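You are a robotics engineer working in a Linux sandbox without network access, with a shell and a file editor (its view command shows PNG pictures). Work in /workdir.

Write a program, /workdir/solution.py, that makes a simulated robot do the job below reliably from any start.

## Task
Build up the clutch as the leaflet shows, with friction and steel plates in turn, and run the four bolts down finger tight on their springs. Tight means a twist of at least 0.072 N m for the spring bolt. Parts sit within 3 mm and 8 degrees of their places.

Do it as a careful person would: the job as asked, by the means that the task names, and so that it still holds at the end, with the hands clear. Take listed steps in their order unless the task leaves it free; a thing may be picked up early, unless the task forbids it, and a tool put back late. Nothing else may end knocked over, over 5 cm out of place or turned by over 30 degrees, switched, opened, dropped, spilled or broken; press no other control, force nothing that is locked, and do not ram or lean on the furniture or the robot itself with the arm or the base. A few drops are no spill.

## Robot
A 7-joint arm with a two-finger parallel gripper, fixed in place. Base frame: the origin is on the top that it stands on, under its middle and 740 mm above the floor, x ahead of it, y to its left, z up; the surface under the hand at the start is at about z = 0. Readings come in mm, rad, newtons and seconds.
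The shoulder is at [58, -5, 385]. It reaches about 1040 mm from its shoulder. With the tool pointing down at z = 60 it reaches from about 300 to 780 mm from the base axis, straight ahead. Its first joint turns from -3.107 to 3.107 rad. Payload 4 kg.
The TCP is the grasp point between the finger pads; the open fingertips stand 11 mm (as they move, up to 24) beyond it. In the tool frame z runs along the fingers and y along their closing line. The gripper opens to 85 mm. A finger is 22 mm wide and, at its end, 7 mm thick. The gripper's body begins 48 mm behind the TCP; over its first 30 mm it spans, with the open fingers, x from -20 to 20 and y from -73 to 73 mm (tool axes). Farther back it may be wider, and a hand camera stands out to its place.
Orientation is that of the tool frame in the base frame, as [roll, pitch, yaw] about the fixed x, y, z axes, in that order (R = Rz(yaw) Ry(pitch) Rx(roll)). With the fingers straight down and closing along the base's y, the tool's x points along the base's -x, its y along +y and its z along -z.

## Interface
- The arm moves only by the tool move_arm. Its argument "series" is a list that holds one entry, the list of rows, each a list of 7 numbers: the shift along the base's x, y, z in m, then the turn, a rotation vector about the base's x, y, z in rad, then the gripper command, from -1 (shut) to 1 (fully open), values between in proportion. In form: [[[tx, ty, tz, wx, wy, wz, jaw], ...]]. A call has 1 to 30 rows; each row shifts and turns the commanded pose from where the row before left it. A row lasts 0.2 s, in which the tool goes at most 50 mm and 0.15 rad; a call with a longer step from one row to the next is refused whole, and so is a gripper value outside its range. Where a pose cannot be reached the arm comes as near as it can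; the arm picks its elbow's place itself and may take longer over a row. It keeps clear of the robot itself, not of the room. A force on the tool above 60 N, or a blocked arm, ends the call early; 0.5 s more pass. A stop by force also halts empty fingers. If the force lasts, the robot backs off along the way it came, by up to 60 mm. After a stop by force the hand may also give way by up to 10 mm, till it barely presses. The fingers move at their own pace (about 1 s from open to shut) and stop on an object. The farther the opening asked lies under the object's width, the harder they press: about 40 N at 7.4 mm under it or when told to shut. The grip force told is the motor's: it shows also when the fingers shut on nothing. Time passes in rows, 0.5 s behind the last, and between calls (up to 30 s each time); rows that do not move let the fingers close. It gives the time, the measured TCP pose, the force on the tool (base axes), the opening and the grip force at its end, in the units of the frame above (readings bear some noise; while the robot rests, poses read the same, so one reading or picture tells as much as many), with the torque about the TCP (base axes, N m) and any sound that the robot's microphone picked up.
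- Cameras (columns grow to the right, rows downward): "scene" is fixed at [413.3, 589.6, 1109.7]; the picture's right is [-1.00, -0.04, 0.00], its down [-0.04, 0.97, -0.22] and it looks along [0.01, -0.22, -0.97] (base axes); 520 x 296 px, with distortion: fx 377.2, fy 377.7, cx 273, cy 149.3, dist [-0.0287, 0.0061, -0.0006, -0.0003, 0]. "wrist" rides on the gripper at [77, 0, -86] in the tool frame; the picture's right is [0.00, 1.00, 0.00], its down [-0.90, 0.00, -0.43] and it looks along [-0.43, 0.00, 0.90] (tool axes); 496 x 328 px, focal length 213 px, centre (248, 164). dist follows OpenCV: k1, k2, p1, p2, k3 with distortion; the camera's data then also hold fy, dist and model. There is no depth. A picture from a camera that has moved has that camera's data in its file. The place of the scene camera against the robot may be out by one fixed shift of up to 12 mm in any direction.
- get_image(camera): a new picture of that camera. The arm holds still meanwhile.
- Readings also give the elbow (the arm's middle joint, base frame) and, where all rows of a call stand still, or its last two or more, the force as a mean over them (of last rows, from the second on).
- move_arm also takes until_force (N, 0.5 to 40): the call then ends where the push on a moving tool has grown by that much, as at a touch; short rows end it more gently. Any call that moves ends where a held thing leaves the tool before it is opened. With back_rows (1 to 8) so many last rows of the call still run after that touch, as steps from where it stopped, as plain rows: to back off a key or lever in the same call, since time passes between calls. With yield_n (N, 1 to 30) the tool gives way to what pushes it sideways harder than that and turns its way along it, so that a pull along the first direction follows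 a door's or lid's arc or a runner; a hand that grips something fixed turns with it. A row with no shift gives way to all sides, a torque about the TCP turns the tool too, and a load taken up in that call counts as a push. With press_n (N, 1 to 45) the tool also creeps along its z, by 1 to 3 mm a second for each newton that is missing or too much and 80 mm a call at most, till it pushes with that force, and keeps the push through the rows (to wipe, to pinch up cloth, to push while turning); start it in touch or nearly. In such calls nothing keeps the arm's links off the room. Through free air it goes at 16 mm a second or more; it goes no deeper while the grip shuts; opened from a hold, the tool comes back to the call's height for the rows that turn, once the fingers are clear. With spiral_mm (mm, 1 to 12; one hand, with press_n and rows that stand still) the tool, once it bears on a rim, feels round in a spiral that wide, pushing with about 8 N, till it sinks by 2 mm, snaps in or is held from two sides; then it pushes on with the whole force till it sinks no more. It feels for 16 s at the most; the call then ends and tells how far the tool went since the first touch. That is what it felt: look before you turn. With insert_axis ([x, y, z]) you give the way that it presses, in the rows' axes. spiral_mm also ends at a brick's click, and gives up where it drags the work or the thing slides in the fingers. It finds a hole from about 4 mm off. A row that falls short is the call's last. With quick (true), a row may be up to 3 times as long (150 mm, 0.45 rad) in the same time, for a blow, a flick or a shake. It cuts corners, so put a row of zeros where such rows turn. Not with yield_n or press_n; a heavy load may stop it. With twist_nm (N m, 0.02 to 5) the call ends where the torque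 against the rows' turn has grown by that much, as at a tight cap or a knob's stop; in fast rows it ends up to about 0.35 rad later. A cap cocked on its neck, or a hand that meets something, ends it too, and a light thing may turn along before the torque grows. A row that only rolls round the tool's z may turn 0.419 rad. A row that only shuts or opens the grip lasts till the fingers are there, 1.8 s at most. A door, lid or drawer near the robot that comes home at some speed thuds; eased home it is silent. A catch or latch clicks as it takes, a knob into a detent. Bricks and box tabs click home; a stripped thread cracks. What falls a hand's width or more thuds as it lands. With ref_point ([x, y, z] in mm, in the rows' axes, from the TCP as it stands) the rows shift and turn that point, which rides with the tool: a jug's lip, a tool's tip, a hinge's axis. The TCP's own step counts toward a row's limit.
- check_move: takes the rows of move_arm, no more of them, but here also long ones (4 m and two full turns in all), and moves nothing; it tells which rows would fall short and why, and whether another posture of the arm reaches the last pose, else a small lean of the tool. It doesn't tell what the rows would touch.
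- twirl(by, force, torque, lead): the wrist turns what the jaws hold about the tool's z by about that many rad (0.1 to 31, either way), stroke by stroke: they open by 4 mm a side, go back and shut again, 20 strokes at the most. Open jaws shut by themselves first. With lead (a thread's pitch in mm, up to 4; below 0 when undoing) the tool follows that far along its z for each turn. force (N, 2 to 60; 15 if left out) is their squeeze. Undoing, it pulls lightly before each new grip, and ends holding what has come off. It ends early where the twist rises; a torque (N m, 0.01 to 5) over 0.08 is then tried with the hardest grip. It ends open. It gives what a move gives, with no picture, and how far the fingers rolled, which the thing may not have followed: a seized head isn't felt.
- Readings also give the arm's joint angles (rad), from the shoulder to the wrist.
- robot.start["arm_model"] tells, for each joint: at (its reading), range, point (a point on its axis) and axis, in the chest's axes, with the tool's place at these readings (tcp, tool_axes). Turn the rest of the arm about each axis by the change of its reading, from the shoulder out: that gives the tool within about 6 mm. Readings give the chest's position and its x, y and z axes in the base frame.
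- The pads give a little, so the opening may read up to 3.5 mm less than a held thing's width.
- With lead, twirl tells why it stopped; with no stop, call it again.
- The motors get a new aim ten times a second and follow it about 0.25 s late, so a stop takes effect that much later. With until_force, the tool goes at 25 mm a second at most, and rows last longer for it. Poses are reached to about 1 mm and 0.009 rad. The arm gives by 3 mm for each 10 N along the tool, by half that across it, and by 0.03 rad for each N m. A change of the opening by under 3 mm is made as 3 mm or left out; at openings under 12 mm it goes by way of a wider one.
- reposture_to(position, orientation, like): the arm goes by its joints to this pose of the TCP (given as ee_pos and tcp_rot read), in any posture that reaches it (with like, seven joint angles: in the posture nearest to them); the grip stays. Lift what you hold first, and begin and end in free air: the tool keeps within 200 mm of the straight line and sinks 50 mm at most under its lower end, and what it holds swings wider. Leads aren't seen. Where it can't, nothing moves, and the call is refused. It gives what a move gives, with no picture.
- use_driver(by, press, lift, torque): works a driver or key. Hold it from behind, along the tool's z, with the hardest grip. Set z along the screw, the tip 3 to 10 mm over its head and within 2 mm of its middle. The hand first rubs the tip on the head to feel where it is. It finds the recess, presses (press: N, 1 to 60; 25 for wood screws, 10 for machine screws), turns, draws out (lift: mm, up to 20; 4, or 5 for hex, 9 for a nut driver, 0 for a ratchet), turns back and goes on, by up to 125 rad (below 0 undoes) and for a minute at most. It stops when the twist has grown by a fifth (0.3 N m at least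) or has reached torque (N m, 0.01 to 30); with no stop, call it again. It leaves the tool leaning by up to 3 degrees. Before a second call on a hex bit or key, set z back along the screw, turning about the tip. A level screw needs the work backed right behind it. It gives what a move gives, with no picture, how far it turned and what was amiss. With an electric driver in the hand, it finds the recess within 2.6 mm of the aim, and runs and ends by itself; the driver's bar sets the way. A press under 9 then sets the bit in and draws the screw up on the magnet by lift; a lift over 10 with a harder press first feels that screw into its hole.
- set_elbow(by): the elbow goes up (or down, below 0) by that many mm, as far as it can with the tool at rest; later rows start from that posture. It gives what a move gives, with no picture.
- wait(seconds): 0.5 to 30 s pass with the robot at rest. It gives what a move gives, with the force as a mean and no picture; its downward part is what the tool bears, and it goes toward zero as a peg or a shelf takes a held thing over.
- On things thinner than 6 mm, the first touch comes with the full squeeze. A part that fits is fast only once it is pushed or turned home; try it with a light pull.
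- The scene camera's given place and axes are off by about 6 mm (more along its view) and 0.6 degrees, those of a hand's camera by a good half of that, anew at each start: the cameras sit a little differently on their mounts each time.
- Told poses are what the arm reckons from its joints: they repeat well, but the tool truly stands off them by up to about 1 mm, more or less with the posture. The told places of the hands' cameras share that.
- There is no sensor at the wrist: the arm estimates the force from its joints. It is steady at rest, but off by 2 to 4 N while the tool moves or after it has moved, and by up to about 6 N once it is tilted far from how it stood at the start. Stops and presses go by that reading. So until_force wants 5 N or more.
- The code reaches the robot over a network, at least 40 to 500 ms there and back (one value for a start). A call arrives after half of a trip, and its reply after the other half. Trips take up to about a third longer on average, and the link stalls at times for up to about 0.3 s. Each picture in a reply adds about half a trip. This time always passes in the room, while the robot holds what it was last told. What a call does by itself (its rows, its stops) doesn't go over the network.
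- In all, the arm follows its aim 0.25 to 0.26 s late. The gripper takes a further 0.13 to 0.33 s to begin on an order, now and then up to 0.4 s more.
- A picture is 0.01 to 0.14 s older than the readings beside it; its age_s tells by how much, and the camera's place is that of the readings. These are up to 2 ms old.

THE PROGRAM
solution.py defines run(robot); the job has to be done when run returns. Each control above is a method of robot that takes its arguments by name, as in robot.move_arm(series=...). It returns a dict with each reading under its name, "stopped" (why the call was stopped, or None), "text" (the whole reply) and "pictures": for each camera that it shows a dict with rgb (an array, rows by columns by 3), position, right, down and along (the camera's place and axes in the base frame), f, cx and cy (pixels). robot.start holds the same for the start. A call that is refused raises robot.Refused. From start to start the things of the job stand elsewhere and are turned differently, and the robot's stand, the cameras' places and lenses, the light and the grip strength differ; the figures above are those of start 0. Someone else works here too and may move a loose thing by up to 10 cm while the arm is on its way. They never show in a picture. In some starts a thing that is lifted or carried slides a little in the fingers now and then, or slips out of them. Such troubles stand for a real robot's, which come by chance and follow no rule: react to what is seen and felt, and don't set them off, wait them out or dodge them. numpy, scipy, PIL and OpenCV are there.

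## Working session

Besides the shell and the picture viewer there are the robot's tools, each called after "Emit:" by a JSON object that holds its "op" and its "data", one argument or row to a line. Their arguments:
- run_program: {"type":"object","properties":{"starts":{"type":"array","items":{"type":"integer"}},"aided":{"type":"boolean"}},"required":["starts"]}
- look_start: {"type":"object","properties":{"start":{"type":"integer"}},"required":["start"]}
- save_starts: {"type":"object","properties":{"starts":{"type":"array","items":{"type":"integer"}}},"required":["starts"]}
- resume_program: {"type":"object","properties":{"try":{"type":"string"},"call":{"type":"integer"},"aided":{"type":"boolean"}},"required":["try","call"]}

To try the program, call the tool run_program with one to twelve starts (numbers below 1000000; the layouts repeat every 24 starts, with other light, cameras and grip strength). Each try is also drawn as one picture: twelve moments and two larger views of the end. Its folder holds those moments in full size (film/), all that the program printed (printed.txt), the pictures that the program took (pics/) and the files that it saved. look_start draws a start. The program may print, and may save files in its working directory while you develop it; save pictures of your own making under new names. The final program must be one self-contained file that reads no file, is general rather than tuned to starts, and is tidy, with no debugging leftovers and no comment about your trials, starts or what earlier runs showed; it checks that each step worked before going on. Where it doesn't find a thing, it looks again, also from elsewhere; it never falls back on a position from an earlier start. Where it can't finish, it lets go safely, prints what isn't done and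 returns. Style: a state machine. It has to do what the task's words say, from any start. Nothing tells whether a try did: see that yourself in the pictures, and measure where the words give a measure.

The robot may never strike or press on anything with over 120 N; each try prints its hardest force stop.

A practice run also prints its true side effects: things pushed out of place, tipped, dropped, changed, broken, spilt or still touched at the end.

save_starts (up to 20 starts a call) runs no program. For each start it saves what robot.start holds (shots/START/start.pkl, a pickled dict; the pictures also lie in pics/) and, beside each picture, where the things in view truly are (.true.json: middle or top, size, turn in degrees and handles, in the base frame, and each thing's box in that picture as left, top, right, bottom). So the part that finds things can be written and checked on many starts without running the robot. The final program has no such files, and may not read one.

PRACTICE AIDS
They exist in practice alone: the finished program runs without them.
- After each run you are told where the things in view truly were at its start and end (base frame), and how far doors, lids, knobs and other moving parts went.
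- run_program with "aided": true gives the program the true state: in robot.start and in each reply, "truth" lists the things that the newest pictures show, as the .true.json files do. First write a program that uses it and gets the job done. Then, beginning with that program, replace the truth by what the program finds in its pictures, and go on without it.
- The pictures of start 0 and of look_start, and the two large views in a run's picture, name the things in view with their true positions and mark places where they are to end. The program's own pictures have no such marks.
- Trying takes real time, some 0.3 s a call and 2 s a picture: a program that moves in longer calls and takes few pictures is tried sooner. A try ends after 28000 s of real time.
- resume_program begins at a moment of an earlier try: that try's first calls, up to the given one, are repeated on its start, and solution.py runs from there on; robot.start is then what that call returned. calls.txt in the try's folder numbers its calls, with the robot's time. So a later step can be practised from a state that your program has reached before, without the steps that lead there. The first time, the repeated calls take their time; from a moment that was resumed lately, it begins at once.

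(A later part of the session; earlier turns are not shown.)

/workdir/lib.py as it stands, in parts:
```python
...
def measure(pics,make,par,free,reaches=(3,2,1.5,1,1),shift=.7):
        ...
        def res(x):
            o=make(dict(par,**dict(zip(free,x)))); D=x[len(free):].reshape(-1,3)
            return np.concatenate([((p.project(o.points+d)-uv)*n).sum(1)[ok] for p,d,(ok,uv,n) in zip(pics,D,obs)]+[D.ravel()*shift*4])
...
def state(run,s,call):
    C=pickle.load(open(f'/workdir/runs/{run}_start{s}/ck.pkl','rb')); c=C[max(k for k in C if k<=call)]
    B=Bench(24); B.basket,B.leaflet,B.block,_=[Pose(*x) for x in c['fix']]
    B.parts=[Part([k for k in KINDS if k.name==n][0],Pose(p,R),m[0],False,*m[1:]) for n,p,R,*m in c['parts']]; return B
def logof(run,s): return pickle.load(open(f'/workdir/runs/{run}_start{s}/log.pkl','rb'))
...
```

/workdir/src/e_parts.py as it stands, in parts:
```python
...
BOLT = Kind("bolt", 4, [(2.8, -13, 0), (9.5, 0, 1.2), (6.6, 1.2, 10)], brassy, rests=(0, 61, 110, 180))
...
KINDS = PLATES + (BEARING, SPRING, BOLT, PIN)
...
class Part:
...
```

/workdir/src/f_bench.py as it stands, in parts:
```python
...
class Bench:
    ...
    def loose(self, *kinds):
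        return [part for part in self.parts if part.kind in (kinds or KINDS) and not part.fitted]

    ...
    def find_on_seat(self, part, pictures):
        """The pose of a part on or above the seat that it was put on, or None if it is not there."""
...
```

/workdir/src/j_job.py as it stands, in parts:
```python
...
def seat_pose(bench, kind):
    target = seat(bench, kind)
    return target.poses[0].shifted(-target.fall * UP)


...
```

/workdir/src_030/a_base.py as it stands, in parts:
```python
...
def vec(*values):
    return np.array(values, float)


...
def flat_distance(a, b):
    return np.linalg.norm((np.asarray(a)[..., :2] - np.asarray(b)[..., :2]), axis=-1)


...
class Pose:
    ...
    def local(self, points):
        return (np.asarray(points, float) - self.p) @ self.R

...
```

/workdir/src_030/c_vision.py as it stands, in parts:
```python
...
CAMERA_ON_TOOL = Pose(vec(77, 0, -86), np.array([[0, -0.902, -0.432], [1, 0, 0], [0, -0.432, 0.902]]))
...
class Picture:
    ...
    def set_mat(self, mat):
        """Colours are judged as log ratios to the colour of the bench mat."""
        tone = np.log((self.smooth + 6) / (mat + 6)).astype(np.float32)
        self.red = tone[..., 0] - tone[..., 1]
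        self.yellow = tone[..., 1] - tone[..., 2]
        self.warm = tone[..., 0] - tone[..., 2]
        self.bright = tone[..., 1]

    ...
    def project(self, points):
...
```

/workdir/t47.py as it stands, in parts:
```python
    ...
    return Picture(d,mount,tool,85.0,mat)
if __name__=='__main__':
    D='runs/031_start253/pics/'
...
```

View /workdir/runs/038_start1002/film.png

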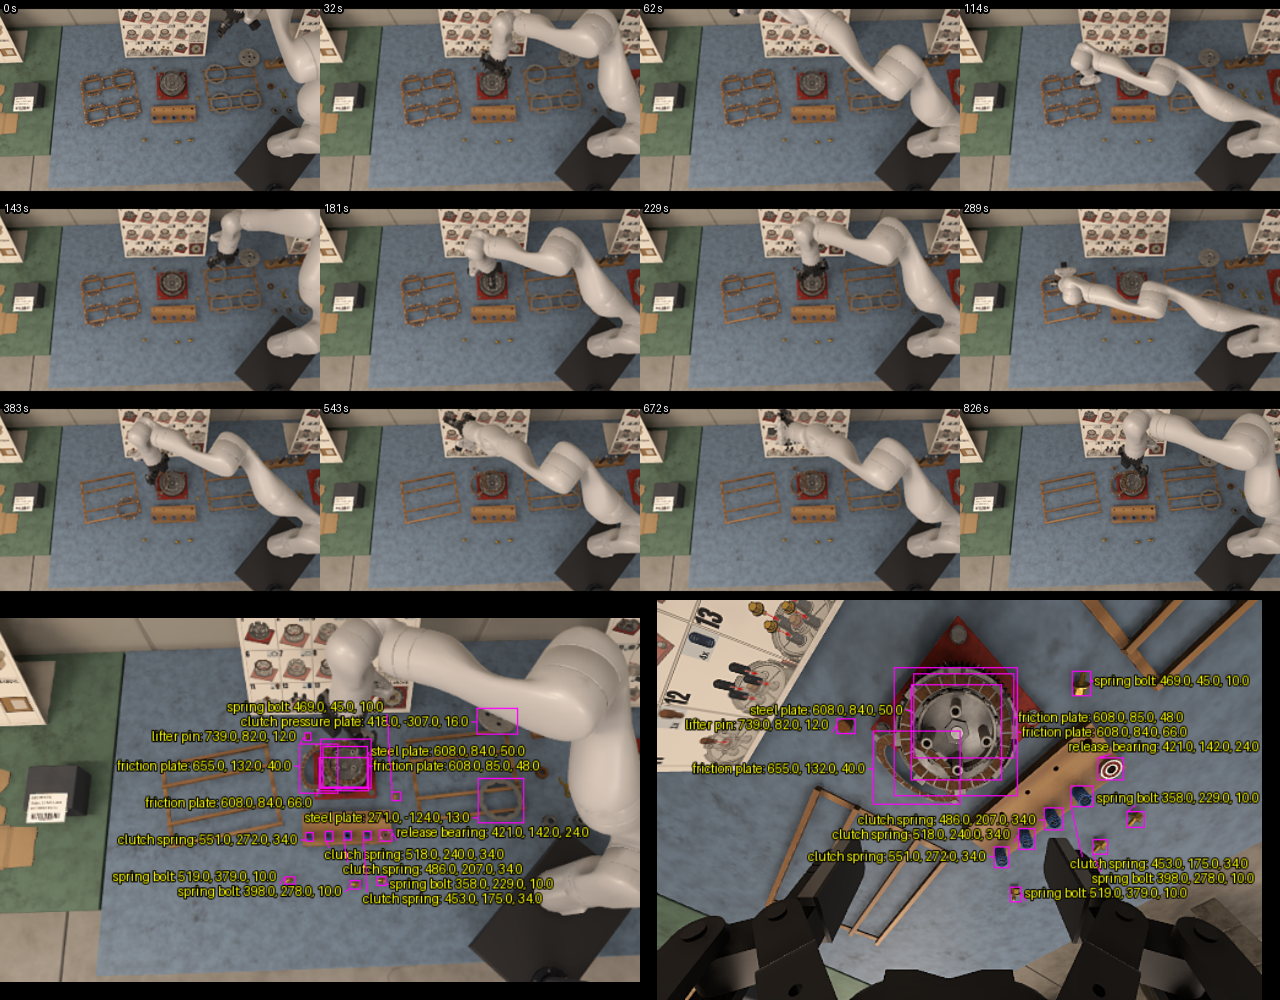

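```bash
cd /workdir && sed -n 290,366p src/c_vision.py; cat > t53.py <<'EOF'
import glob,re,pickle,numpy as np,cv2
def sharp(fs):
    out=[]
    for f in fs:
        g=cv2.imread(f).astype(np.float32).mean(-1); gx=np.abs(np.diff(g,axis=1)); g3=np.abs(g[:,3:]-g[:,:-3]); top=g3>np.percentile(g3,99)
        out.append(np.median(np.maximum.reduce([gx[:,:-2],gx[:,1:-1],gx[:,2:]])[top]/g3[top]))
    return np.median(out)
rows=[]
for d in sorted(glob.glob('runs/02[3-6]_start*')+glob.glob('runs/030_start*')+glob.glob('runs/038_start*')):
    t=open(d+'/printed.txt').read(); fs=sorted(glob.glob(d+'/pics/*_wrist.png'))[1:9]
    if len(fs)<5: continue
    def med(pat):
        v=[float(x) for x in re.findall(pat,t)]; v=[x for x in v if x>.4]; return np.median(v) if v else np.nan
    rows.append((sharp(fs),d[5:],[med(p) for p in (r'measure friction \d (\S+)',r'measure steel \d (\S+)',r'measure pressure[a-z ]* \d (\S+)',r'hover friction (\S+)',r'seat friction (\S+)',r'seat friction \S+ (\S+)',r'seat steel (\S+)',r'measure bolt \d (\S+)',r'drift (\S+)',r'measure release[a-z ]* \d (\S+)')]))
rows.sort()
print('sharp run mF mS mP hovF seatF colF seatS mB drift mBear')
for r in rows[:10]+rows[10:-4:5]+rows[-4:]: print('%.2f %-14s'%r[:2],np.round(r[2],2))
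EOF
python t53.py
```

```text
        for scale in (0.6 * reach, 0.4 * reach, 0.25 * reach, 0.25 * reach):
            w = weights / (1 + ((misses - rows @ step) / scale) ** 2) ** 2
            step = np.linalg.solve((rows.T * w) @ rows + np.eye(len(drift)),
                                   (rows.T * w) @ misses - drift)
        pose, drift = pose.nudged(free @ step), drift + step
        share = float((np.abs(misses - rows @ step) < 0.7).sum() / looked)
        if mount is not None:
            mount = mount @ NO_SHIFT.nudged((free @ step)[6:])
            for picture in pictures:
                picture.camera = picture.told @ mount
    return (pose, share) if mount is None else (pose, share, mount)


class Patch:
    """The piece of a picture round a small part, with how much each pixel is of its colour."""
    FINE = 4

    def __init__(self, picture, place, size, colour, hiders=(), alike=()):
        """Pixels behind the hiders or on solids that are alike in colour do not count."""
        self.picture = picture
        depth = max(picture.camera.local(place)[2], 50.0)
        half = int(size * picture.focal[0] / depth * 1.25) + 3
        self.corner = np.round(picture.project(place)) - half
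        uv = np.stack(np.meshgrid(*[np.arange(2 * half + 1)] * 2), -1) + self.corner
        self.share = sample(colour(picture), uv)
        self.weight = sample(picture.free * ~picture.cover(alike, 1), uv)
        if hiders:
            span = np.linalg.norm(place - picture.camera.p) - 10
            seen = picture.sees(picture.camera.p + span * picture.rays(uv[::3, ::3]), hiders)
            self.weight *= cv2.resize(seen.astype(np.float32), self.share.shape)

    def draw(self, pieces, pose):
        fine = np.zeros(np.multiply(self.share.shape, self.FINE), np.uint8)
        for piece in pieces:
            uv = (self.picture.project(pose(piece)) - self.corner + 0.5) * self.FINE - 0.5
            uv -= 0.6 * unit(uv - uv.mean(0))           # filling takes in the border's pixels
            hull = cv2.convexHull(np.round(16 * np.clip(uv, -2e3, 2e3)).astype(np.int32))
            cv2.fillConvexPoly(fine, hull, 255, shift=4)
        image = cv2.resize(fine, self.share.shape, interpolation=cv2.INTER_AREA)
        return cv2.GaussianBlur(image.astype(np.float32) / 255, (0, 0), 0.7)

    def misses(self, pieces, pose):
        return ((self.share - self.draw(pieces, pose)) * self.weight).ravel()

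    def overlap(self, pieces, pose):
        """How well the shape and the colour cover each other, from 0 to 1."""
        drawn = self.draw(pieces, pose)
        near = self.weight * (cv2.dilate(drawn, np.ones((13, 13))) > 0.3)
        both, either = np.minimum(drawn, self.share) * near, np.maximum(drawn, self.share) * near
        return float(1.05 * both.sum() / (either.sum() + 0.05 * drawn.sum() + 1e-6))

    def spill(self, pieces, pose):
        """How much of the colour lies in a band round the shape, from 0 to 1."""
        away = ndimage.distance_transform_edt(self.draw(pieces, pose) < 0.5) / len(self.share)
        band = (away > 0.06) & (away < 0.19)
        return float((self.share * self.weight)[band].sum() / max(band.sum(), 1))


def fit_silhouette(patches, pieces, pose, free, rounds=8):
    """Moves a shape onto its colour in the patches; returns its pose and the mean overlap."""
    sizes = np.linalg.norm(free * vec(1, 1, 1, 10, 10, 10)[:, None], axis=0)
    free, nudges = free[:, sizes > 0.05], 0.5 / sizes[sizes > 0.05]
    drift = np.zeros(len(nudges))

    def misses(at):
        return np.concatenate([patch.misses(pieces, at) for patch in patches])

    for _ in range(rounds):
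        rows = np.stack([(misses(pose.nudged(-size * way)) - misses(pose.nudged(size * way))) / (2 * size)
                         for way, size in zip(free.T, nudges)], 1)
        step = np.linalg.solve(rows.T @ rows + np.eye(len(drift)), rows.T @ misses(pose) - drift)
        pose, drift = pose.nudged(free @ step), drift + step
        if np.abs(step / nudges).max() < 0.05:
            break
    return pose, float(np.mean([patch.overlap(pieces, pose) for patch in patches]))

Traceback (most recent call last):
  File "/workdir/t53.py", line 14, in <module>
    rows.append((sharp(fs),d[5:],[med(p) for p in (r'measure friction \d (\S+)',r'measure steel \d (\S+)',r'measure pressure[a-z ]* \d (\S+)',r'hover friction (\S+)',r'seat friction (\S+)',r'seat friction \S+ (\S+)',r'seat steel (\S+)',r'measure bolt \d (\S+)',r'drift (\S+)',r'measure release[a-z ]* \d (\S+)')]))
                                  ~~~^^^
  File "/workdir/t53.py", line 13, in med
    v=[float(x) for x in re.findall(pat,t)]; v=[x for x in v if x>.4]; return np.median(v) if v else np.nan
       ~~~~~^^^
ValueError: could not convert string to float: 'plate'
```

```bash
cd /workdir && sed -i "s/t=open(d+'\/printed.txt').read()/t=open(d+'\/printed.txt').read().replace(' plate','')/" t53.py && python t53.py; grep -h "measure" runs/038_start1002/printed.txt | head -5; sed -n 60,204p src/e_parts.py
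```

```text
sharp run mF mS mP hovF seatF colF seatS mB drift mBear
0.43 038_start1002  [0.64 0.88  nan 0.6  0.5  0.63 0.57  nan 0.68  nan]
0.44 030_start136   [0.6  0.91 0.81 0.69 0.55 0.76 0.63 0.86 0.81 0.85]
0.45 025_start104   [0.62 0.93 0.84 0.64 0.5  0.76 0.63 0.84 0.76 0.88]
0.45 025_start99    [0.66 0.88 0.74 0.72 0.55 0.8  0.62 0.84 0.78 0.46]
0.47 026_start128   [0.62 0.93 0.88 0.68 0.6  0.76 0.72 0.85 0.8  0.92]
0.47 025_start102   [0.64 0.86 0.76 0.69 0.62 0.81 0.67 0.82 0.85 0.86]
0.47 030_start150   [0.66 0.83 0.88 0.7  0.58 0.78 0.59 0.84 0.8  0.9 ]
0.48 030_start134   [0.64 0.9  0.86 0.66 0.6  0.76 0.68 0.85 0.82 0.86]
0.48 026_start125   [0.7  0.88 0.86 0.73 0.64 0.8  0.66 0.86 0.84 0.86]
0.49 026_start130   [0.7  0.89 0.89 0.7  0.57 0.8  0.67 0.83 0.85 0.84]
0.49 025_start107   [0.74 0.91 0.84 0.71 0.58 0.83 0.64  nan 0.73  nan]
0.53 025_start97    [0.67 0.9  0.84 0.7  0.68 0.82 0.66  nan 0.82 0.43]
0.53 026_start120   [0.76 0.88 0.88 0.74 0.62 0.82 0.59 0.87 0.9  0.75]
0.56 038_start1116  [0.71 0.86 0.86 0.74 0.68 0.76 0.72 0.86 0.88 0.88]
0.59 026_start122   [0.7  0.81 0.93 0.76 0.58 0.82 0.67 0.86 0.84 0.91]
0.60 023_start2     [0.74 0.87 0.91 0.76 0.62 0.8  0.7  0.86 0.86 0.87]
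0.62 038_start1004  [0.74 0.93 0.83 0.75 0.6  0.8  0.63 0.85 0.89 0.75]
0.67 025_start98    [0.74 0.85 0.52 0.77 0.48 0.82 0.53  nan 0.76  nan]
0.70 023_start14    [0.74 0.89 0.92 0.78 0.68 0.78 0.79 0.86 0.84 0.96]
0.77 026_start126   [0.68 0.84 0.88 0.8  0.68 0.8  0.7  0.86 0.86 0.87]
0.78 030_start145   [0.74 0.84 0.86 0.82 0.72 0.78 0.77 0.86 0.92 0.87]
0.79 026_start124   [0.73 0.86 0.84 0.76 0.62 0.84 0.71 0.86 0.86 0.81]
0.81 030_start149   [0.76 0.84 0.85 0.77 0.65 0.81 0.64 0.86 0.9  0.85]
0.81 026_start131   [0.8  0.88 0.86 0.78 0.66 0.84 0.7  0.87 0.93 0.71]
#36/14 104s measure friction plate 2 0.54 [250.0 -40.7 13.5] 0.00
#63/21 147s measure steel plate 2 0.87 [-226.6 -52.1 13.0] 0.00
#96/28 198s measure friction plate 2 0.63 [376.2 140.7 13.5] 0.00
#124/35 242s measure steel plate 2 0.88 [-238.6 103.5 13.0] 0.00
#154/42 283s measure friction plate 2 0.65 [404.2 -13.3 13.5] 0.00
        return max(drum[0] for drum in self.drums)

    @property
    def middle(self):
        return UP * (self.drums[0][1] + self.drums[-1][2]) / 2

    @property
    def outline(self):
        return self.circles if self.marks is None else self.circles + self.marks

    def pieces(self, sunk=False):
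        """Convex pieces for its patch of colour, which is a little smaller than the part.

        The foot of a part that is sunk in a hole is left out.
        """
        ends = self.drums[0][1] + 1.0, self.drums[-1][2] - 0.5
        return [Tube(NO_SHIFT, radius - 0.6, *np.clip((low, high), *ends)).pieces()[0]
                for radius, low, high in (self.drums[1:] if sunk else self.drums)]

    def points(self):
        return np.vstack([piece for solid in self.solids(NO_SHIFT) for piece in solid.pieces()])

    def resting(self, place, R, floor):
        """Its pose with its origin over a place when it rests on a level floor."""
        return Pose(vec(*place[:2], floor - (self.points() @ R[2]).min()), R)

    def solids(self, pose):
        return [Tube(pose, *drum) for drum in self.drums]

    def own_hiders(self, pose):
        return [Tube(pose, 16, 7, 17)] if self is PRESSURE else []


def tab(inner, outer, half, z):
    return (stroke((inner, -half, z), (outer, -half, z), 3) + stroke((outer, half, z), (inner, half, z), 3)
            + stroke((outer, -half, z), (outer, half, z), 4))


FRICTION = Kind("friction plate", 4, [(55.8, 0, 3, 45), (61.7, 0, 3, 55)], brownish,
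                circles=arc(45.9, 3, 64), repeats=8,
                marks=(tab(56.5, 62.2, 6.1, 2.3) + arc(55.85, 3, 6, 0.14, PI / 4 - 0.14)).repeated(8))
STEEL = Kind("steel plate", 3, [(55.5, 0, 2, 42)], greyish,
             circles=arc(55.5, 2, 72, wall=2), repeats=12,
             marks=(arc(44.6, 2, 3, -0.09, 0.09, -2) + arc(42, 2, 3, 0.15, PI / 6 - 0.15, -2)
                    + stroke((42.4, 5, 2), (43.8, 5, 2), 1)
                    + stroke((42.4, -5, 2), (43.8, -5, 2), 1)).repeated(12))
PRESSURE = Kind("pressure plate", 1, [(55, 0, 6.3), (16.6, 6.3, 18.3)], greyish,
                circles=arc(55, 6.3, 72, wall=6.3) + arc(16.6, 18.3, 24) + arc(13.3, 18.3, 24),
                marks=arc(6.1, 5.5, 16, centre=POSTS[0][:2]).repeated(4), repeats=4)
BEARING = Kind("release bearing", 1, [(13, 0, 8)], grey_or_red,
               circles=arc(13, 8, 32, wall=8) + arc(10.64, 8, 32) + arc(7.23, 8, 24) + arc(4.9, 8, 16))
PIN = Kind("lifter pin", 1, [(4.2, 0, 14.5), (7.5, 14.5, 23)], coppery, rests=(0, 77, 90, 180))
SPRING = Kind("spring", 4, [(8.5, 0, 27)], bluish, rests=(0, 90))
BOLT = Kind("bolt", 4, [(2.8, -13, 0), (9.5, 0, 1.2), (6.6, 1.2, 10)], brassy, rests=(0, 61, 110, 180))
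RINGS = (FRICTION, STEEL)
PLATES = RINGS + (PRESSURE,)
KINDS = PLATES + (BEARING, SPRING, BOLT, PIN)


@dataclass(eq=False)
class Part:
    kind: Kind
    pose: Pose
    measured: bool = False                   # False while only its middle is roughly known
    guessed: bool = False                    # True from a search until a close look has found it
    fitted: bool = False
    tight: bool = False
    failures: int = 0
    shunned: list = field(default_factory=list)      # turns of the tool whose grips have failed

    @property
    def middle(self):
        return self.pose(self.kind.middle)

    def sits_at(self, pose):
        """Whether a pose found for it is the one that it should have. A bolt's height is free."""
        return (pose is not None and flat_distance(pose(self.kind.middle), self.middle) < 3
                and pose.tilt < (0.06 if self.kind in PLATES else 0.14)
                and (self.kind is BOLT or -3 < pose.p[2] - self.pose.p[2] < 2.4))

    def solids(self):
        if self.measured or self.kind in PLATES:
            return self.kind.solids(self.pose)
        return [Tube(Pose(self.middle), 13, -13, 13)]


def spot_plates(kind, pictures, centre, half):
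    """Scores and middles of what looks like plates of a kind."""
    def template(x, y):
        r = np.hypot(x, y)
        if kind is PRESSURE:
            return [(r < 52, 1.0), ((r > 60) & (r < 72), -1.0)]
        return [((r > 46) & (r < 54), 1.0), ((r > 25) & (r < 39), -0.7), ((r > 62) & (r < 72), -0.5)]

    found = []
    for height in (3, 14):
        grid = Grid(centre, half, 2.5, height + kind.middle[2])
        found += grid.matches(grid.mosaic(pictures, kind.colour)[0], template, 75, [0], 8, 30)
    return [(score, pose.p) for score, pose in found]


def spot_seal(pictures, centre, half, floor):
    """Scores and middles of what looks like the bearing's red seal between its grey races."""
    def template(x, y):
        r = np.hypot(x, y)
        return [((r > 7.6) & (r < 10.3), 3.0), ((r > 4.5) & (r < 6.8), -1.5), ((r > 11) & (r < 13.5), -1.5)]

    grid = Grid(centre, half, 1.0, floor + 8)
    redness, _ = grid.mosaic(pictures, lambda picture: np.clip(picture.red, 0, 0.8))
    return [(score, pose.p - 4 * UP) for score, pose in grid.matches(redness, template, 14, [0], 2, 20)]


def spot_small(kind, pictures, hiders, heights):
    """Scores and middles of lone patches of a kind's colour that the pictures agree on."""
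    shares = [cv2.GaussianBlur(kind.colour(picture) * picture.free, (0, 0), 1.0) for picture in pictures]
    circle = heading(np.arange(12) * PI / 6)[:, :2]

    def scores(picture, share, places):
        size = picture.focal[0] * (kind.radius + 1) / np.maximum(picture.camera.local(places)[:, 2], 50)
        inner, outer = (sample(share, picture.project(places)[:, None] + k * size[:, None, None] * circle)
                        for k in (0.55, 2.1))
        return inner.mean(1) - 0.5 * (outer.mean(1) + outer.max(1))

    places = []
    for picture, share in zip(pictures, shares):
        rays = picture.rays(np.argwhere(share > 0.3)[:, ::-1])
        rays = rays[rays[:, 2] < -0.35]
        on_table = picture.camera.p + rays * ((15 - picture.camera.p[2]) / rays[:, 2:])
        score = scores(picture, share, on_table)
        for k in strongest(score, on_table, 20, 30, least=0.12):
            places += [picture.camera.p + rays[k] * (z - picture.camera.p[2]) / rays[k, 2] for z in heights]
    if not places:
        return []
    places, total, weight = np.array(places), 0.0, 0.15
    for picture, share in zip(pictures, shares):
        trust = picture.sees(places, hiders) * np.minimum(
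            1, (350 / np.linalg.norm(places - picture.camera.p, axis=1)) ** 3)
        total, weight = total + trust * scores(picture, share, places), weight + trust
    return list(zip(total / weight - 0.001 * places[:, 2], places))


def strongest(scores, places, apart, count, least):
    """The indices of the best scores whose places lie apart."""
    scores, found = np.array(scores, float), []
    while len(found) < count and len(scores) and scores.max() > least:
```

```bash
cd /workdir && sed -n '30,200p' lib.py | cut -c1-260; sed -n 262,325p src/e_parts.py
```

```text
    b,sh,m=calibrate(C,b,NO_SHIFT)
    for p in P: p.camera=p.told@m
    return P,b,m
import os
def rundir(s): return sorted(d for d in glob.glob(f'/workdir/runs/*_start{s}') if os.path.basename(d)[:3] in ('009','010','011'))[-1]
def dataset(s):
    P,b=loadlog(rundir(s)); 
    T=[]
    for p in P:
        for t in p.log['truth'] or []:
            if all(t['name']!=u['name'] or flat_distance(t['centre'],u['centre'])>5 for u in T): T.append(t)
    return P,b,T
def ortho(p,pose,hx,hy,z,res):
    x,y=np.meshgrid(np.arange(-hx,hx+1e-6,res),np.arange(hy,-hy-1e-6,-res))
    uv=p.project(pose(np.stack([x,y,0*x+z],-1))).astype(np.float32)
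    im=np.clip(cv2.remap(p.rgb,uv,None,cv2.INTER_CUBIC),0,255).astype(np.uint8)[...,::-1].copy()
    return im
def ticks(im,hx,hy,res,step):
    for v in np.arange(-(hx//step)*step,hx,step): cv2.line(im,(int((v+hx)/res),0),(int((v+hx)/res),8),(0,255,0)); cv2.putText(im,'%d'%v,(int((v+hx)/res)-8,20),0,.35,(0,255,0))
    for v in np.arange(-(hy//step)*step,hy,step): cv2.line(im,(0,int((hy-v)/res)),(8,int((hy-v)/res)),(0,255,0)); cv2.putText(im,'%d'%v,(10,int((hy-v)/res)+4),0,.35,(0,255,0))
    return im
def measure(pics,make,par,free,reaches=(3,2,1.5,1,1),shift=.7):
    par=dict(par); off=np.zeros((len(pics),3))
    for reach in reaches:
        o=make(par); obs=[]
        for p,d in zip(pics,off):
            X=o.points+d; seen=p.sees(X); n,of,v=p.find_edges(X,o.tangents,reach); obs.append((seen&v,p.project(X)+n*of[:,None],n))
        def res(x):
            o=make(dict(par,**dict(zip(free,x)))); D=x[len(free):].reshape(-1,3)
            return np.concatenate([((p.project(o.points+d)-uv)*n).sum(1)[ok] for p,d,(ok,uv,n) in zip(pics,D,obs)]+[D.ravel()*shift*4])
        r=optimize.least_squares(res,np.r_[[par[k] for k in free],off.ravel()],loss='cauchy',f_scale=.4,max_nfev=12); par.update(zip(free,r.x)); off=r.x[len(free):].reshape(-1,3)
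    print({k:round(float(par[k]),2) for k in free},'med',np.median(abs(r.fun)).round(2))
    return par,off
exec(open('/workdir/known.py').read())
def dataset(s):
    k=KNOWN[s]; m=Pose(vec(*k['m'][:3]),rot(k['m'][3:])); P,_=loadlog(rundir(s),m); b=level(*k['b'][:2],0,k['b'][2])
    T=[]
    for p in P:
        for t in p.log['truth'] or []:
            if all(t['name']!=u['name'] or flat_distance(t['centre'],u['centre'])>5 for u in T): T.append(t)
    return P,b,T
def leaf(s): k=KNOWN[s]; return level(*k['lf'][:2],2,k['lf'][2])
def close(s,run='014',name=None):
    P,b=loadlog(f'/workdir/runs/{run}_start{s}',keep=lambda l:name is None or l['tag'][0]==name); L=pickle.load(open(f'/workdir/runs/{run}_start{s}/log.pkl','rb')); more=[l['more'] for l in L if 'more' in l][0]
    B=Bench(24); B.basket=b; B.leaflet=Pose(*more[:2]); B.block=Pose(*more[2:]); B.overview=[p for p in P if p.log['tag']=='cal']
    G={}
    for p in P:
        if isinstance(p.log['tag'],tuple): G.setdefault(str(p.log['tag']),[]).append(p)
    T=[]
    for p in P:
        for t in p.log['truth'] or []:
            if all(t['name']!=u['name'] or flat_distance(t['centre'],u['centre'])>5 for u in T): T.append(t)
    T+=[t for t in [dict(name=n,centre=c,yaw=y,tilt=t) for n,c,y,t in KNOWN[s]['T']] if all(t['name']!=u['name'] or flat_distance(t['centre'],u['centre'])>5 for u in T)]
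    out=[]
    for Q in G.values():
        kind=[k for k in KINDS if k.name==Q[0].log['tag'][0]][0]; c=vec(*Q[0].log['tag'][1])
        t=[t for t in T if flat_distance(t['centre'],c)<15 and t['name'].split()[-1]==kind.name.split()[-1]]
        out.append((kind,c,Q,t[0] if t else None))
    return B,out
def crop(p,c,half=35,sc=3):
    im=cv2.getRectSubPix(p.rgb[...,::-1].astype(np.uint8).copy(),(2*half,2*half),tuple(map(float,p.project(c))))
    return cv2.resize(im,None,fx=sc,fy=sc,interpolation=cv2.INTER_CUBIC)
def pics(run,s,idx):
    d=f'/workdir/runs/{run}_start{s}'; L=pickle.load(open(d+'/log.pkl','rb')); fs=sorted(glob.glob(d+'/pics/*_wrist.png'),key=lambda f:int(f.split('/')[-1].split('_')[0]))[-len(L):]
    out=[]
    for i in idx:
        l=L[i]; p=Picture(dict(l['data'],rgb=cv2.imread(fs[i])[...,::-1].copy()),Pose(*L[-1]['mount']),Pose(*l['tool']),l['opening'],L[-1]['mat']); p.log=l; p.i=i; out.append(p)
    return out
def sheet(P,name='a',cols=3,sc=1):
    ims=[lab(show(p,sc=sc),'%s %s'%(p.i,p.log['tag'])) for p in P]
    while len(ims)%cols: ims.append(ims[0]*0)
    cv2.imwrite(f'/workdir/v/{name}.png',np.vstack([np.hstack(ims[k:k+cols]) for k in range(0,len(ims),cols)]))
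def state(run,s,call):
    C=pickle.load(open(f'/workdir/runs/{run}_start{s}/ck.pkl','rb')); c=C[max(k for k in C if k<=call)]
    B=Bench(24); B.basket,B.leaflet,B.block,_=[Pose(*x) for x in c['fix']]
    B.parts=[Part([k for k in KINDS if k.name==n][0],Pose(p,R),m[0],False,*m[1:]) for n,p,R,*m in c['parts']]; return B
def logof(run,s): return pickle.load(open(f'/workdir/runs/{run}_start{s}/log.pkl','rb'))
def note(*a): pass
class Fake0:
    class Refused(Exception): pass
    def __init__(s,st): s.start=st
def setr(arm,l):
    arm.reading=dict(ee_pos=l['tool'][0],tcp_rot=Rotation.from_matrix(l['tool'][1]).as_euler('xyz'),grip_width=l['opening'],stopped=None); arm.reading['joint angles']=l['q']
def mkjob(run,s,i):
    L=logof(run,s); B=state(run,s,L[i]['call']); C=pickle.load(open(f'/workdir/runs/{run}_start{s}/ck.pkl','rb')); c=C[max(k for k in C if k<=L[i]['call'])]
    job=Job(Fake0(c['model'])); job.bench.__dict__.update(B.__dict__); B=job.bench; B.rests=c.get('rests',[]); job.eyes.mount=Pose(*c['fix'][3]); job.eyes.mat=c['mat']
    B.overview=[Picture(dict(rgb=rgb,position=p,right=R[:,0],down=R[:,1],along=R[:,2],f=f[0],cx=cc[0],cy=cc[1]),Pose(*c['fix'][3]),Pose(tp,tR),o,c['mat']) for rgb,p,R,f,cc,tp,tR,o in pickle.load(open(f'/workdir/runs/{run}_start{s}/ov.pkl','rb'))]
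    setr(job.arm,L[i]); return job,L
                       lambda at: hiders + kind.own_hiders(at))


def fit_edges(kind, pictures, middle, hiders, floors=()):
    """The pose of a flat part near a place and the share of its edges that fit.

    Lying level on one of the floors, given by their heights, counts as the likelier pose.
    """
    height, fits = middle[2] - kind.middle[2], []
    starts = [(height + rise, 1) for rise in (0, -5, 5)] + [(z, 0) for z in floors if abs(z - height) < 10]
    for z, loose in starts:
        pose = slide_outline(pictures, kind.circles, level(*middle[:2], z), 9, 1.5, lambda _: hiders)
        pose, share = trim_flat(kind, pictures, pose, hiders, loose)
        fits.append((share - 0.1 * loose, pose, share))
    return max(fits, key=lambda fit: fit[0])[1:]


def fit_small(kind, pictures, middle, hiders, alike, floors):
    """The pose of a small part near a place and how well its silhouette fits.

    It is set down on one of the floors, given by their heights, if it is near enough to one.
    Where two ways of lying fit about as well, two pictures are not taken to be enough.
    """
    patches = [Patch(picture, middle, 19, kind.colour, hiders, alike) for picture in pictures]
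    fits = []
    for tilt in np.radians(kind.rests):
        lying, sunk = 0.1 < tilt < 3, kind is BOLT and tilt == 0
        pieces = kind.pieces(sunk)
        centre = UP * (3 if sunk else 1) if kind is BOLT else kind.middle
        turns = [rot_z(yaw) @ rot_y(tilt) for yaw in np.arange(0, 2 * PI if lying else 0.1, PI / 9)]
        poses = sorted((Pose(middle - R @ centre, R) for R in turns),
                       key=lambda pose: -sum(patch.overlap(pieces, pose) for patch in patches))
        for pose in poses[:1] + [other for other in poses if other.axis @ poses[0].axis < 0.4][:1]:
            pose, quality = fit_silhouette(patches, pieces, pose, freedoms((6, 6, 6, 0, 0, 0.6 * lying)))
            lowest = pose.p[2] if sunk else pose(kind.points())[:, 2].min()
            gap = min((floor - lowest for floor in floors if floor > 15 or not sunk), key=abs, default=99)
            if abs(gap) < 3:
                pose, quality = fit_silhouette(patches, pieces, pose.shifted(gap * UP),
                                               freedoms((4, 4, 0, 0, 0, 0.3 * lying)))
            fits.append((pose, quality - 0.08 * (abs(gap) >= 3)))
    pose, quality = max(fits, key=lambda fit: fit[1])
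    doubtful = any(other.axis @ pose.axis < 0.85 and score > quality - 0.05 for other, score in fits)
    if kind is PIN:                          # a wooden rail looks much like it, but runs on beyond it
        quality -= 0.06 + 1.5 * np.mean([patch.spill(kind.pieces(), pose) for patch in patches])
    return pose, 0.0 if doubtful and len(pictures) < 3 and kind is not SPRING else quality


def refit(kind, pictures, pose, free, hiders, alike, sunk=False):
    """A part's pose trimmed to some pictures, and how well it fits."""
    if kind.circles is None:
        patches = [Patch(picture, pose(kind.middle), 19, kind.colour, hiders, alike) for picture in pictures]
        return fit_silhouette(patches, kind.pieces(sunk), pose, free)
    return fit_outline(pictures, kind.outline, pose, free, (5, 4, 3, 2, 1.5),
                       lambda at: hiders + kind.own_hiders(at))


def face_colour(kind, pictures, pose, hiders):
    """How much of the visible outer face of a plate at a pose is of the plate's colour."""
    face = pose(np.vstack([radius * heading(np.arange(60) * PI / 30) for radius in (48, 52)])
                + kind.drums[0][2] * UP)
    shares = np.concatenate([picture.at(kind.colour(picture), face)[picture.sees(face, hiders)]
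                             for picture in pictures])
    return float(shares.sum() / max(len(shares), 10))
```

```bash
cd /workdir && cat > t54.py <<'EOF'
import sys
exec(open('lib.py').read())
def boost(P,k,s=1.5):
    for p in P:
        sm=cv2.GaussianBlur(p.rgb,(0,0),0.6); p.smooth=np.clip(sm+k*(sm-cv2.GaussianBlur(p.rgb,(0,0),s)),0,255); p.set_mat(p.mat)
_pics=pics
def pics(run,s,idx):
    P=_pics(run,s,idx); m=logof(run,s)[-1]['mat']
    for p in P: p.mat=m
    return P
KS=(0,0.5,1.0,1.6)
def test(run,s):
    L=logof(run,s); res={}
    i=0
    while i<len(L)-1:
        t=L[i]['tag']
        if t==L[i+1]['tag'] and t[0] in('inspect','check') and (i==0 or L[i-1]['tag']!=t) and L[i].get('truth'):
            kind=[k for k in KINDS if k.name==t[1]][0]; B=state(run,s,L[i]['call']); P=pics(run,s,[i,i+1])
            if t[0]=='check': part=Part(kind,seat_pose(B,kind)) if not (kind is BOLT) else None
            else:
                aimp=P[0].tool(CAMERA_ON_TOOL.p); c=[p for p in B.loose(kind)]
                part=min(c,key=lambda p:np.linalg.norm(P[0].project(p.middle)-P[0].centre)+np.linalg.norm(P[1].project(p.middle)-P[1].centre)) if c else None
            if part is not None and len(res.get((t[0],kind.name),[]))<3:
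                row=[]
                for k in KS:
                    boost(P,k); N=[]
                    globals()['note']=lambda *a:N.append(a)
                    q=replace(part)
                    if t[0]=='check': B.find_on_seat(q,P); row.append((N[-1][2],N[-1][3],np.linalg.norm(N[-1][4][:3])))
                    else:
                        B2=state(run,s,L[i]['call']); B2.parts=[x for x in B2.parts if flat_distance(x.middle,part.middle)>.1]+[q]; B2.measure(q,P)
                        T=[u for u in L[i]['truth'] if u['name'].split()[-1]==kind.name.split()[-1]]
                        row.append((N[-1][3],0,min([flat_distance(u['centre'],q.middle) for u in T]+[9])))
                res.setdefault((t[0],kind.name),[]).append(row)
        i+=1
    print(run,s)
    for k,v in res.items():
        v=np.array(v).mean(0); print('  ',k[0][:3],k[1][:8].ljust(8),'q',v[:,0].round(2),'col',v[:,1].round(2) if v[:,1].any() else '','err',v[:,2].round(1))
if __name__=='__main__':
    for a in sys.argv[1:]: test(a.split('_')[0],int(a.split('_')[1]))
EOF
(python t54.py 038_1002 030_136 > o0.txt 2>&1 & python t54.py 025_104 038_1031 > o1.txt 2>&1; wait); cat o0.txt o1.txt
```

```text
038 1002
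   ins friction q [0.61 0.6  0.59 0.59] col  err [0.5 0.5 0.5 0.5]
   che friction q [0.51 0.52 0.52 0.54] col [0.5  0.49 0.48 0.48] err [1.9 2.3 2.3 2.3]
   ins steel pl q [0.87 0.87 0.92 0.92] col  err [0.8 0.8 0.7 0.7]
   che steel pl q [0.57 0.61 0.62 0.64] col [0.98 0.98 0.98 0.98] err [1.3 1.2 1.3 1.2]
030 136
   ins friction q [0.6 0.6 0.6 0.6] col  err [0.9 0.9 0.9 0.9]
   che friction q [0.54 0.56 0.57 0.56] col [0.73 0.72 0.72 0.71] err [1.4 1.4 1.5 1.6]
   ins steel pl q [0.67 0.67 0.67 0.68] col  err [3.3 3.3 3.3 3.3]
   che steel pl q [0.63 0.66 0.68 0.69] col [0.98 0.98 0.97 0.97] err [1.1 1.2 1.1 1.1]
   ins pressure q [0.81 0.79 0.77 0.77] col  err [0.5 0.5 0.4 0.5]
   che pressure q [0.73 0.73 0.71 0.72] col [1. 1. 1. 1.] err [0.2 0.2 0.3 0.3]
   ins release  q [0.85 0.86 0.87 0.89] col  err [0.3 0.3 0.3 0.3]
   che release  q [0.86 0.85 0.87 0.88] col  err [0.9 1.  0.9 0.9]
   ins lifter p q [0.74 0.77 0.79 0.8 ] col  err [0.4 0.3 0.3 0.3]
   che lifter p q [0.9  0.86 0.78 0.76] col  err [1.8 1.8 1.8 2. ]
   ins spring   q [0.86 0.87 0.87 0.87] col  err [0.5 0.4 0.4 0.4]
   che spring   q [0.61 0.63 0.64 0.64] col  err [1.2 1.1 0.9 0.8]
   ins bolt     q [0.56 0.56 0.57 0.57] col  err [0.8 0.8 0.8 0.8]
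025 104
   ins pressure q [0.56 0.55 0.54 0.54] col  err [3.5 3.5 3.5 3.5]
   ins friction q [0.64 0.65 0.64 0.65] col  err [0.8 0.8 0.7 0.7]
   che friction q [0.45 0.47 0.48 0.48] col [0.3  0.31 0.29 0.29] err [1.4 1.  1.4 1.7]
   ins steel pl q [0.68 0.67 0.72 0.73] col  err [3.2 3.2 3.2 3.2]
   che steel pl q [0.58 0.6  0.62 0.64] col [0.83 0.83 0.82 0.82] err [2.8 2.8 2.8 2.8]
   che pressure q [0.79 0.79 0.78 0.77] col [1. 1. 1. 1.] err [0.5 0.5 0.5 0.5]
   ins release  q [0.88 0.9  0.91 0.92] col  err [0.7 0.7 0.7 0.7]
   che release  q [0.81 0.82 0.84 0.85] col  err [0.7 0.5 0.6 0.6]
   ins lifter p q [0.69 0.72 0.75 0.77] col  err [0.5 0.5 0.5 0.5]
   che lifter p q [0.87 0.86 0.83 0.81] col  err [0.8 0.6 0.7 0.8]
   ins spring   q [0.82 0.83 0.84 0.84] col  err [0.5 0.5 0.4 0.4]
   che spring   q [0.39 0.41 0.41 0.42] col  err [4.2 4.  3.9 3.8]
   ins bolt     q [0.84 0.85 0.85 0.84] col  err [0.5 0.5 0.5 0.5]
038 1031
   ins pressure q [0.89 0.88 0.88 0.88] col  err [0.7 0.7 0.6 0.6]
   ins friction q [0.74 0.75 0.76 0.77] col  err [0.3 0.4 0.3 0.4]
   che friction q [0.65 0.65 0.65 0.67] col [0.79 0.76 0.73 0.69] err [0.5 0.5 0.5 0.5]
   ins steel pl q [0.84 0.84 0.85 0.84] col  err [0.7 0.7 0.7 0.7]
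   che steel pl q [0.72 0.73 0.75 0.75] col [1. 1. 1. 1.] err [0.8 0.8 0.8 0.8]
   che pressure q [0.82 0.82 0.82 0.81] col [1. 1. 1. 1.] err [1. 1. 1. 1.]
   ins release  q [0.89 0.89 0.89 0.87] col  err [0.4 0.4 0.4 0.4]
   che release  q [0.8  0.81 0.81 0.81] col  err [1.1 1.1 1.  1.1]
   ins lifter p q [0.85 0.85 0.84 0.81] col  err [0.9 0.9 0.9 0.9]
   che lifter p q [0.88 0.87 0.84 0.8 ] col  err [1.2 1.2 1.3 0.9]
   ins spring   q [0.87 0.87 0.86 0.85] col  err [1.3 1.2 1.2 1.2]
   che spring   q [0.67 0.68 0.68 0.67] col  err [0.7 0.7 0.6 0.6]
   ins bolt     q [0.85 0.86 0.86 0.85] col  err [3.5 3.5 3.5 3.5]
```

```bash
cd /workdir && cat > t55.py <<'EOF'
exec(open('lib.py').read())
import re,collections
rows=[]
for d in sorted(glob.glob('runs/0[23]*_start*')):
    if not os.path.exists(d+'/log.pkl'): continue
    T=[l for l in open(d+'/printed.txt') if ' aslant ' in l]
    if not T: continue
    run,s=d[5:].split('_start'); L=logof(run,s); cnt=collections.Counter(l.split()[0] for l in T); B=state(run,s,10**6)
    guesses=[]
    for l in T:
        m=re.match(r'#(\d+)/(\d+) \S+ aslant (\S+) (\S+) \[(.*)\] (\S+) (\w+)',l)
        if not m: continue
        i=int(m.group(2)); p=vec(*map(float,m.group(5).split())); sh,co,ti=map(float,m.group(3,4,6))
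        if cnt[l.split()[0]]>1: guesses=guesses[-13:]+[(sh*co*(co>.6)*(m.group(7)=='True'),p,ti)]; continue
        name=L[i]['tag'][1].split()[0]; tr=[t for t in L[i]['truth'] or [] if name in t['name'] and 'rest' not in t['name']]
        e=min([(np.linalg.norm(B.basket.local(t['centre'])-p),t['tilt']) for t in tr]+[(99,0)])
        g=max([x for x in guesses if np.linalg.norm(x[1]-p)<12],key=lambda x:x[0],default=(0,p*0,0))
        rows.append((sh*co*(co>.6)*(m.group(7)=='True'),run,s,i,name[:3],sh,co,p.round().tolist(),ti,'err %.0f tilt %s'%e,'guess %.2f d %.1f dt %.1f'%(g[0],np.linalg.norm(g[1]-p),g[2]-ti)))
for r in sorted(rows,reverse=True):
    if r[0]>.15: print('%.2f'%r[0],*r[1:])
print(len(rows))
EOF
python t55.py
```

```text
0.96 030 145 78 pre 0.96 1.0 [115.0, 300.0, -1.0] 0.15 err 10 tilt 0 guess 0.88 d 0.2 dt 0.1
0.91 026 123 74 pre 0.91 1.0 [235.0, 286.0, -1.0] 0.43 err 10 tilt 0 guess 0.81 d 0.4 dt -0.2
0.82 030 136 43 ste 0.87 0.94 [-250.0, 166.0, 14.0] 1.07 err 1 tilt 1 guess 0.83 d 0.7 dt 0.3
0.37 038 1002 54 fri 0.47 0.78 [53.0, -2.0, 49.0] 54.94 err 3 tilt 52 guess 0.30 d 1.2 dt -1.0
0.36 038 1002 107 fri 0.47 0.76 [64.0, -0.0, 38.0] 38.14 err 3 tilt 40 guess 0.36 d 1.4 dt 2.5
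0.33 038 1002 125 fri 0.45 0.74 [65.0, -0.0, 38.0] 39.41 err 3 tilt 40 guess 0.37 d 1.3 dt 1.5
0.29 038 1002 127 fri 0.42 0.68 [3.0, -0.0, 63.0] 4.43 err 5 tilt 14 guess 0.35 d 2.9 dt 12.1
0.27 038 1002 82 fri 0.4 0.67 [3.0, -1.0, 62.0] 6.73 err 5 tilt 14 guess 0.32 d 3.1 dt 11.1
0.26 038 1002 105 fri 0.42 0.63 [3.0, -1.0, 61.0] 6.59 err 7 tilt 14 guess 0.37 d 3.9 dt 9.6
11
```

```bash
cd /workdir && grep -n -B3 -A3 "did not arrive" runs/038_start1031/printed.txt | cut -c1-700; sed -n 16,26p runs/038_start1031/calls.txt; grep -l "did not arrive" runs/*/printed.txt; python - <<'EOF'
exec(open('lib.py').read())
L=logof('038',1031)
for l in L[:14]: print(l['call'],l['tool'][0].round(),l['tool'][1][:,2].round(2),np.round(l['q'],2))
EOF
grep -h " learn \[" runs/038_start1002/printed.txt | cut -c1-700
```

```text
1-#22/9 68s !! learn ('', 0) tcp [128.1 301.0 329.6] w 85.00 the arm was blocked (arm near the robot's body); the commanded pose is now the m
2:Trouble: the arm did not arrive: the arm was blocked (arm near the robot's body); the commanded pose is now the measured one
3-#49/22 140s learn [('fri', [218, 20, 14]), ('fri', [373, 16, 14]), ('fri', [377, 172, 14]), ('fri', [221, 177, 15]), ('ste', [-352, 120, 12]), ('ste', [-205, 108, 12]), ('ste', [-217, -48, 14]), ('pre', [-169, -41, 22]), ('rel', [-105, 172, 24]), ('spr', [33, 163, 33]), ('spr', [-59, 170, 33]), ('spr', [-13, 165, 33]), ('spr', [80, 161, 33]), ('bol', [97, -86, 10]), ('bol', [52, 61, 18]), ('bol', [50, -66, 18]), ('bol', [-3, 204, 4]), ('lif', [-64, -106, 18])]
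4-#53/24 162s measure pressure plate 2 0.91 [-169.0 -40.9 21.1] 0.00
5-#53/24 162s ===== 0 pressure plate [-169.0 -40.9 21.1] tilt 0 2
16 56.0 s reposture_to
17 56.1 s get_image
18 62.2 s reposture_to
19 62.3 s get_image
20 65.3 s reposture_to
21 65.5 s get_image
22 67.6 s reposture_to
23 67.7 s get_image
24 77.7 s reposture_to
25 77.8 s get_image
26 81.1 s reposture_to
runs/013_start12/printed.txt
runs/015_start16/printed.txt
runs/023_start22/printed.txt
runs/038_start1031/printed.txt
3 [399. 352. 336.] [-0.21  0.08 -0.97] [ 0.64  0.56 -0.06  1.35 -0.18  1.35  2.11]
5 [396. 318. 246.] [-0.05  0.05 -1.  ] [ 0.72  0.54  0.02  1.69 -0.1   0.92 -1.38]
7 [346. 364. 246.] [ 0.05 -0.05 -1.  ] [ 0.92  0.54 -0.04  1.69  0.12  0.92  1.37]
9 [328. 295. 239.] [ 0.15  0.16 -0.98] [-0.01  0.67 -1.24  2.11  1.03  0.83  2.14]
11 [373. 338. 165.] [-0.16  0.15 -0.97] [ 0.67  0.69 -0.    1.77 -0.33  0.75 -1.16]
13 [365. 344. 165.] [ 0.16 -0.15 -0.98] [ 0.96  0.69 -0.04  1.77  0.35  0.76  1.14]
15 [366. 337. 165.] [ 0.14  0.16 -0.98] [ 0.44  0.66 -0.56  2.02  0.84  0.46  2.36]
17 [394. 368. 158.] [-0.16 -0.17 -0.97] [ 0.43  1.04 -0.82  1.35  0.67  1.29  2.65]
19 [380. 629. 296.] [-0.16  0.16 -0.97] [ 0.99  1.1  -0.07  0.41 -0.17  1.58  1.34]
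21 [137. 573. 295.] [-0.06  0.06 -1.  ] [ 1.4   0.69 -0.    1.22 -0.07  1.18  0.98]
25 [382. 367. 337.] [ 0.12 -0.19 -0.97] [ 1.    0.55  0.04  1.37  0.19  1.33 -2.06]
27 [394. 318. 246.] [-0.05  0.05 -1.  ] [ 0.7   0.54 -0.02  1.69 -0.07  0.92 -1.41]
29 [344. 363. 245.] [ 0.05 -0.04 -1.  ] [ 0.92  0.54 -0.05  1.7   0.12  0.92  1.37]
31 [327. 295. 238.] [ 0.15  0.16 -0.98] [-0.01  0.68 -1.25  2.11  1.04  0.84  2.13]
#32/12 81s learn [('fri', [405, -13, 14]), ('fri', [251, -40, 15]), ('fri', [59, -459, 21]), ('fri', [377, 140, 11]), ('ste', [-226, -53, 14]), ('ste', [-239, 103, 13]), ('ste', [-386, 91, 13]), ('pre', [-413, -144, 15]), ('rel', [-92, 173, 24]), ('spr', [-45, 174, 33]), ('spr', [0, 173, 33]), ('spr', [92, 175, 33]), ('spr', [47, 172, 24]), ('bol', [-123, 74, 10]), ('bol', [-13, 286, 10]), ('bol', [142, 270, 10]), ('bol', [-78, 280, 10]), ('lif', [91, -95, 18])]
```

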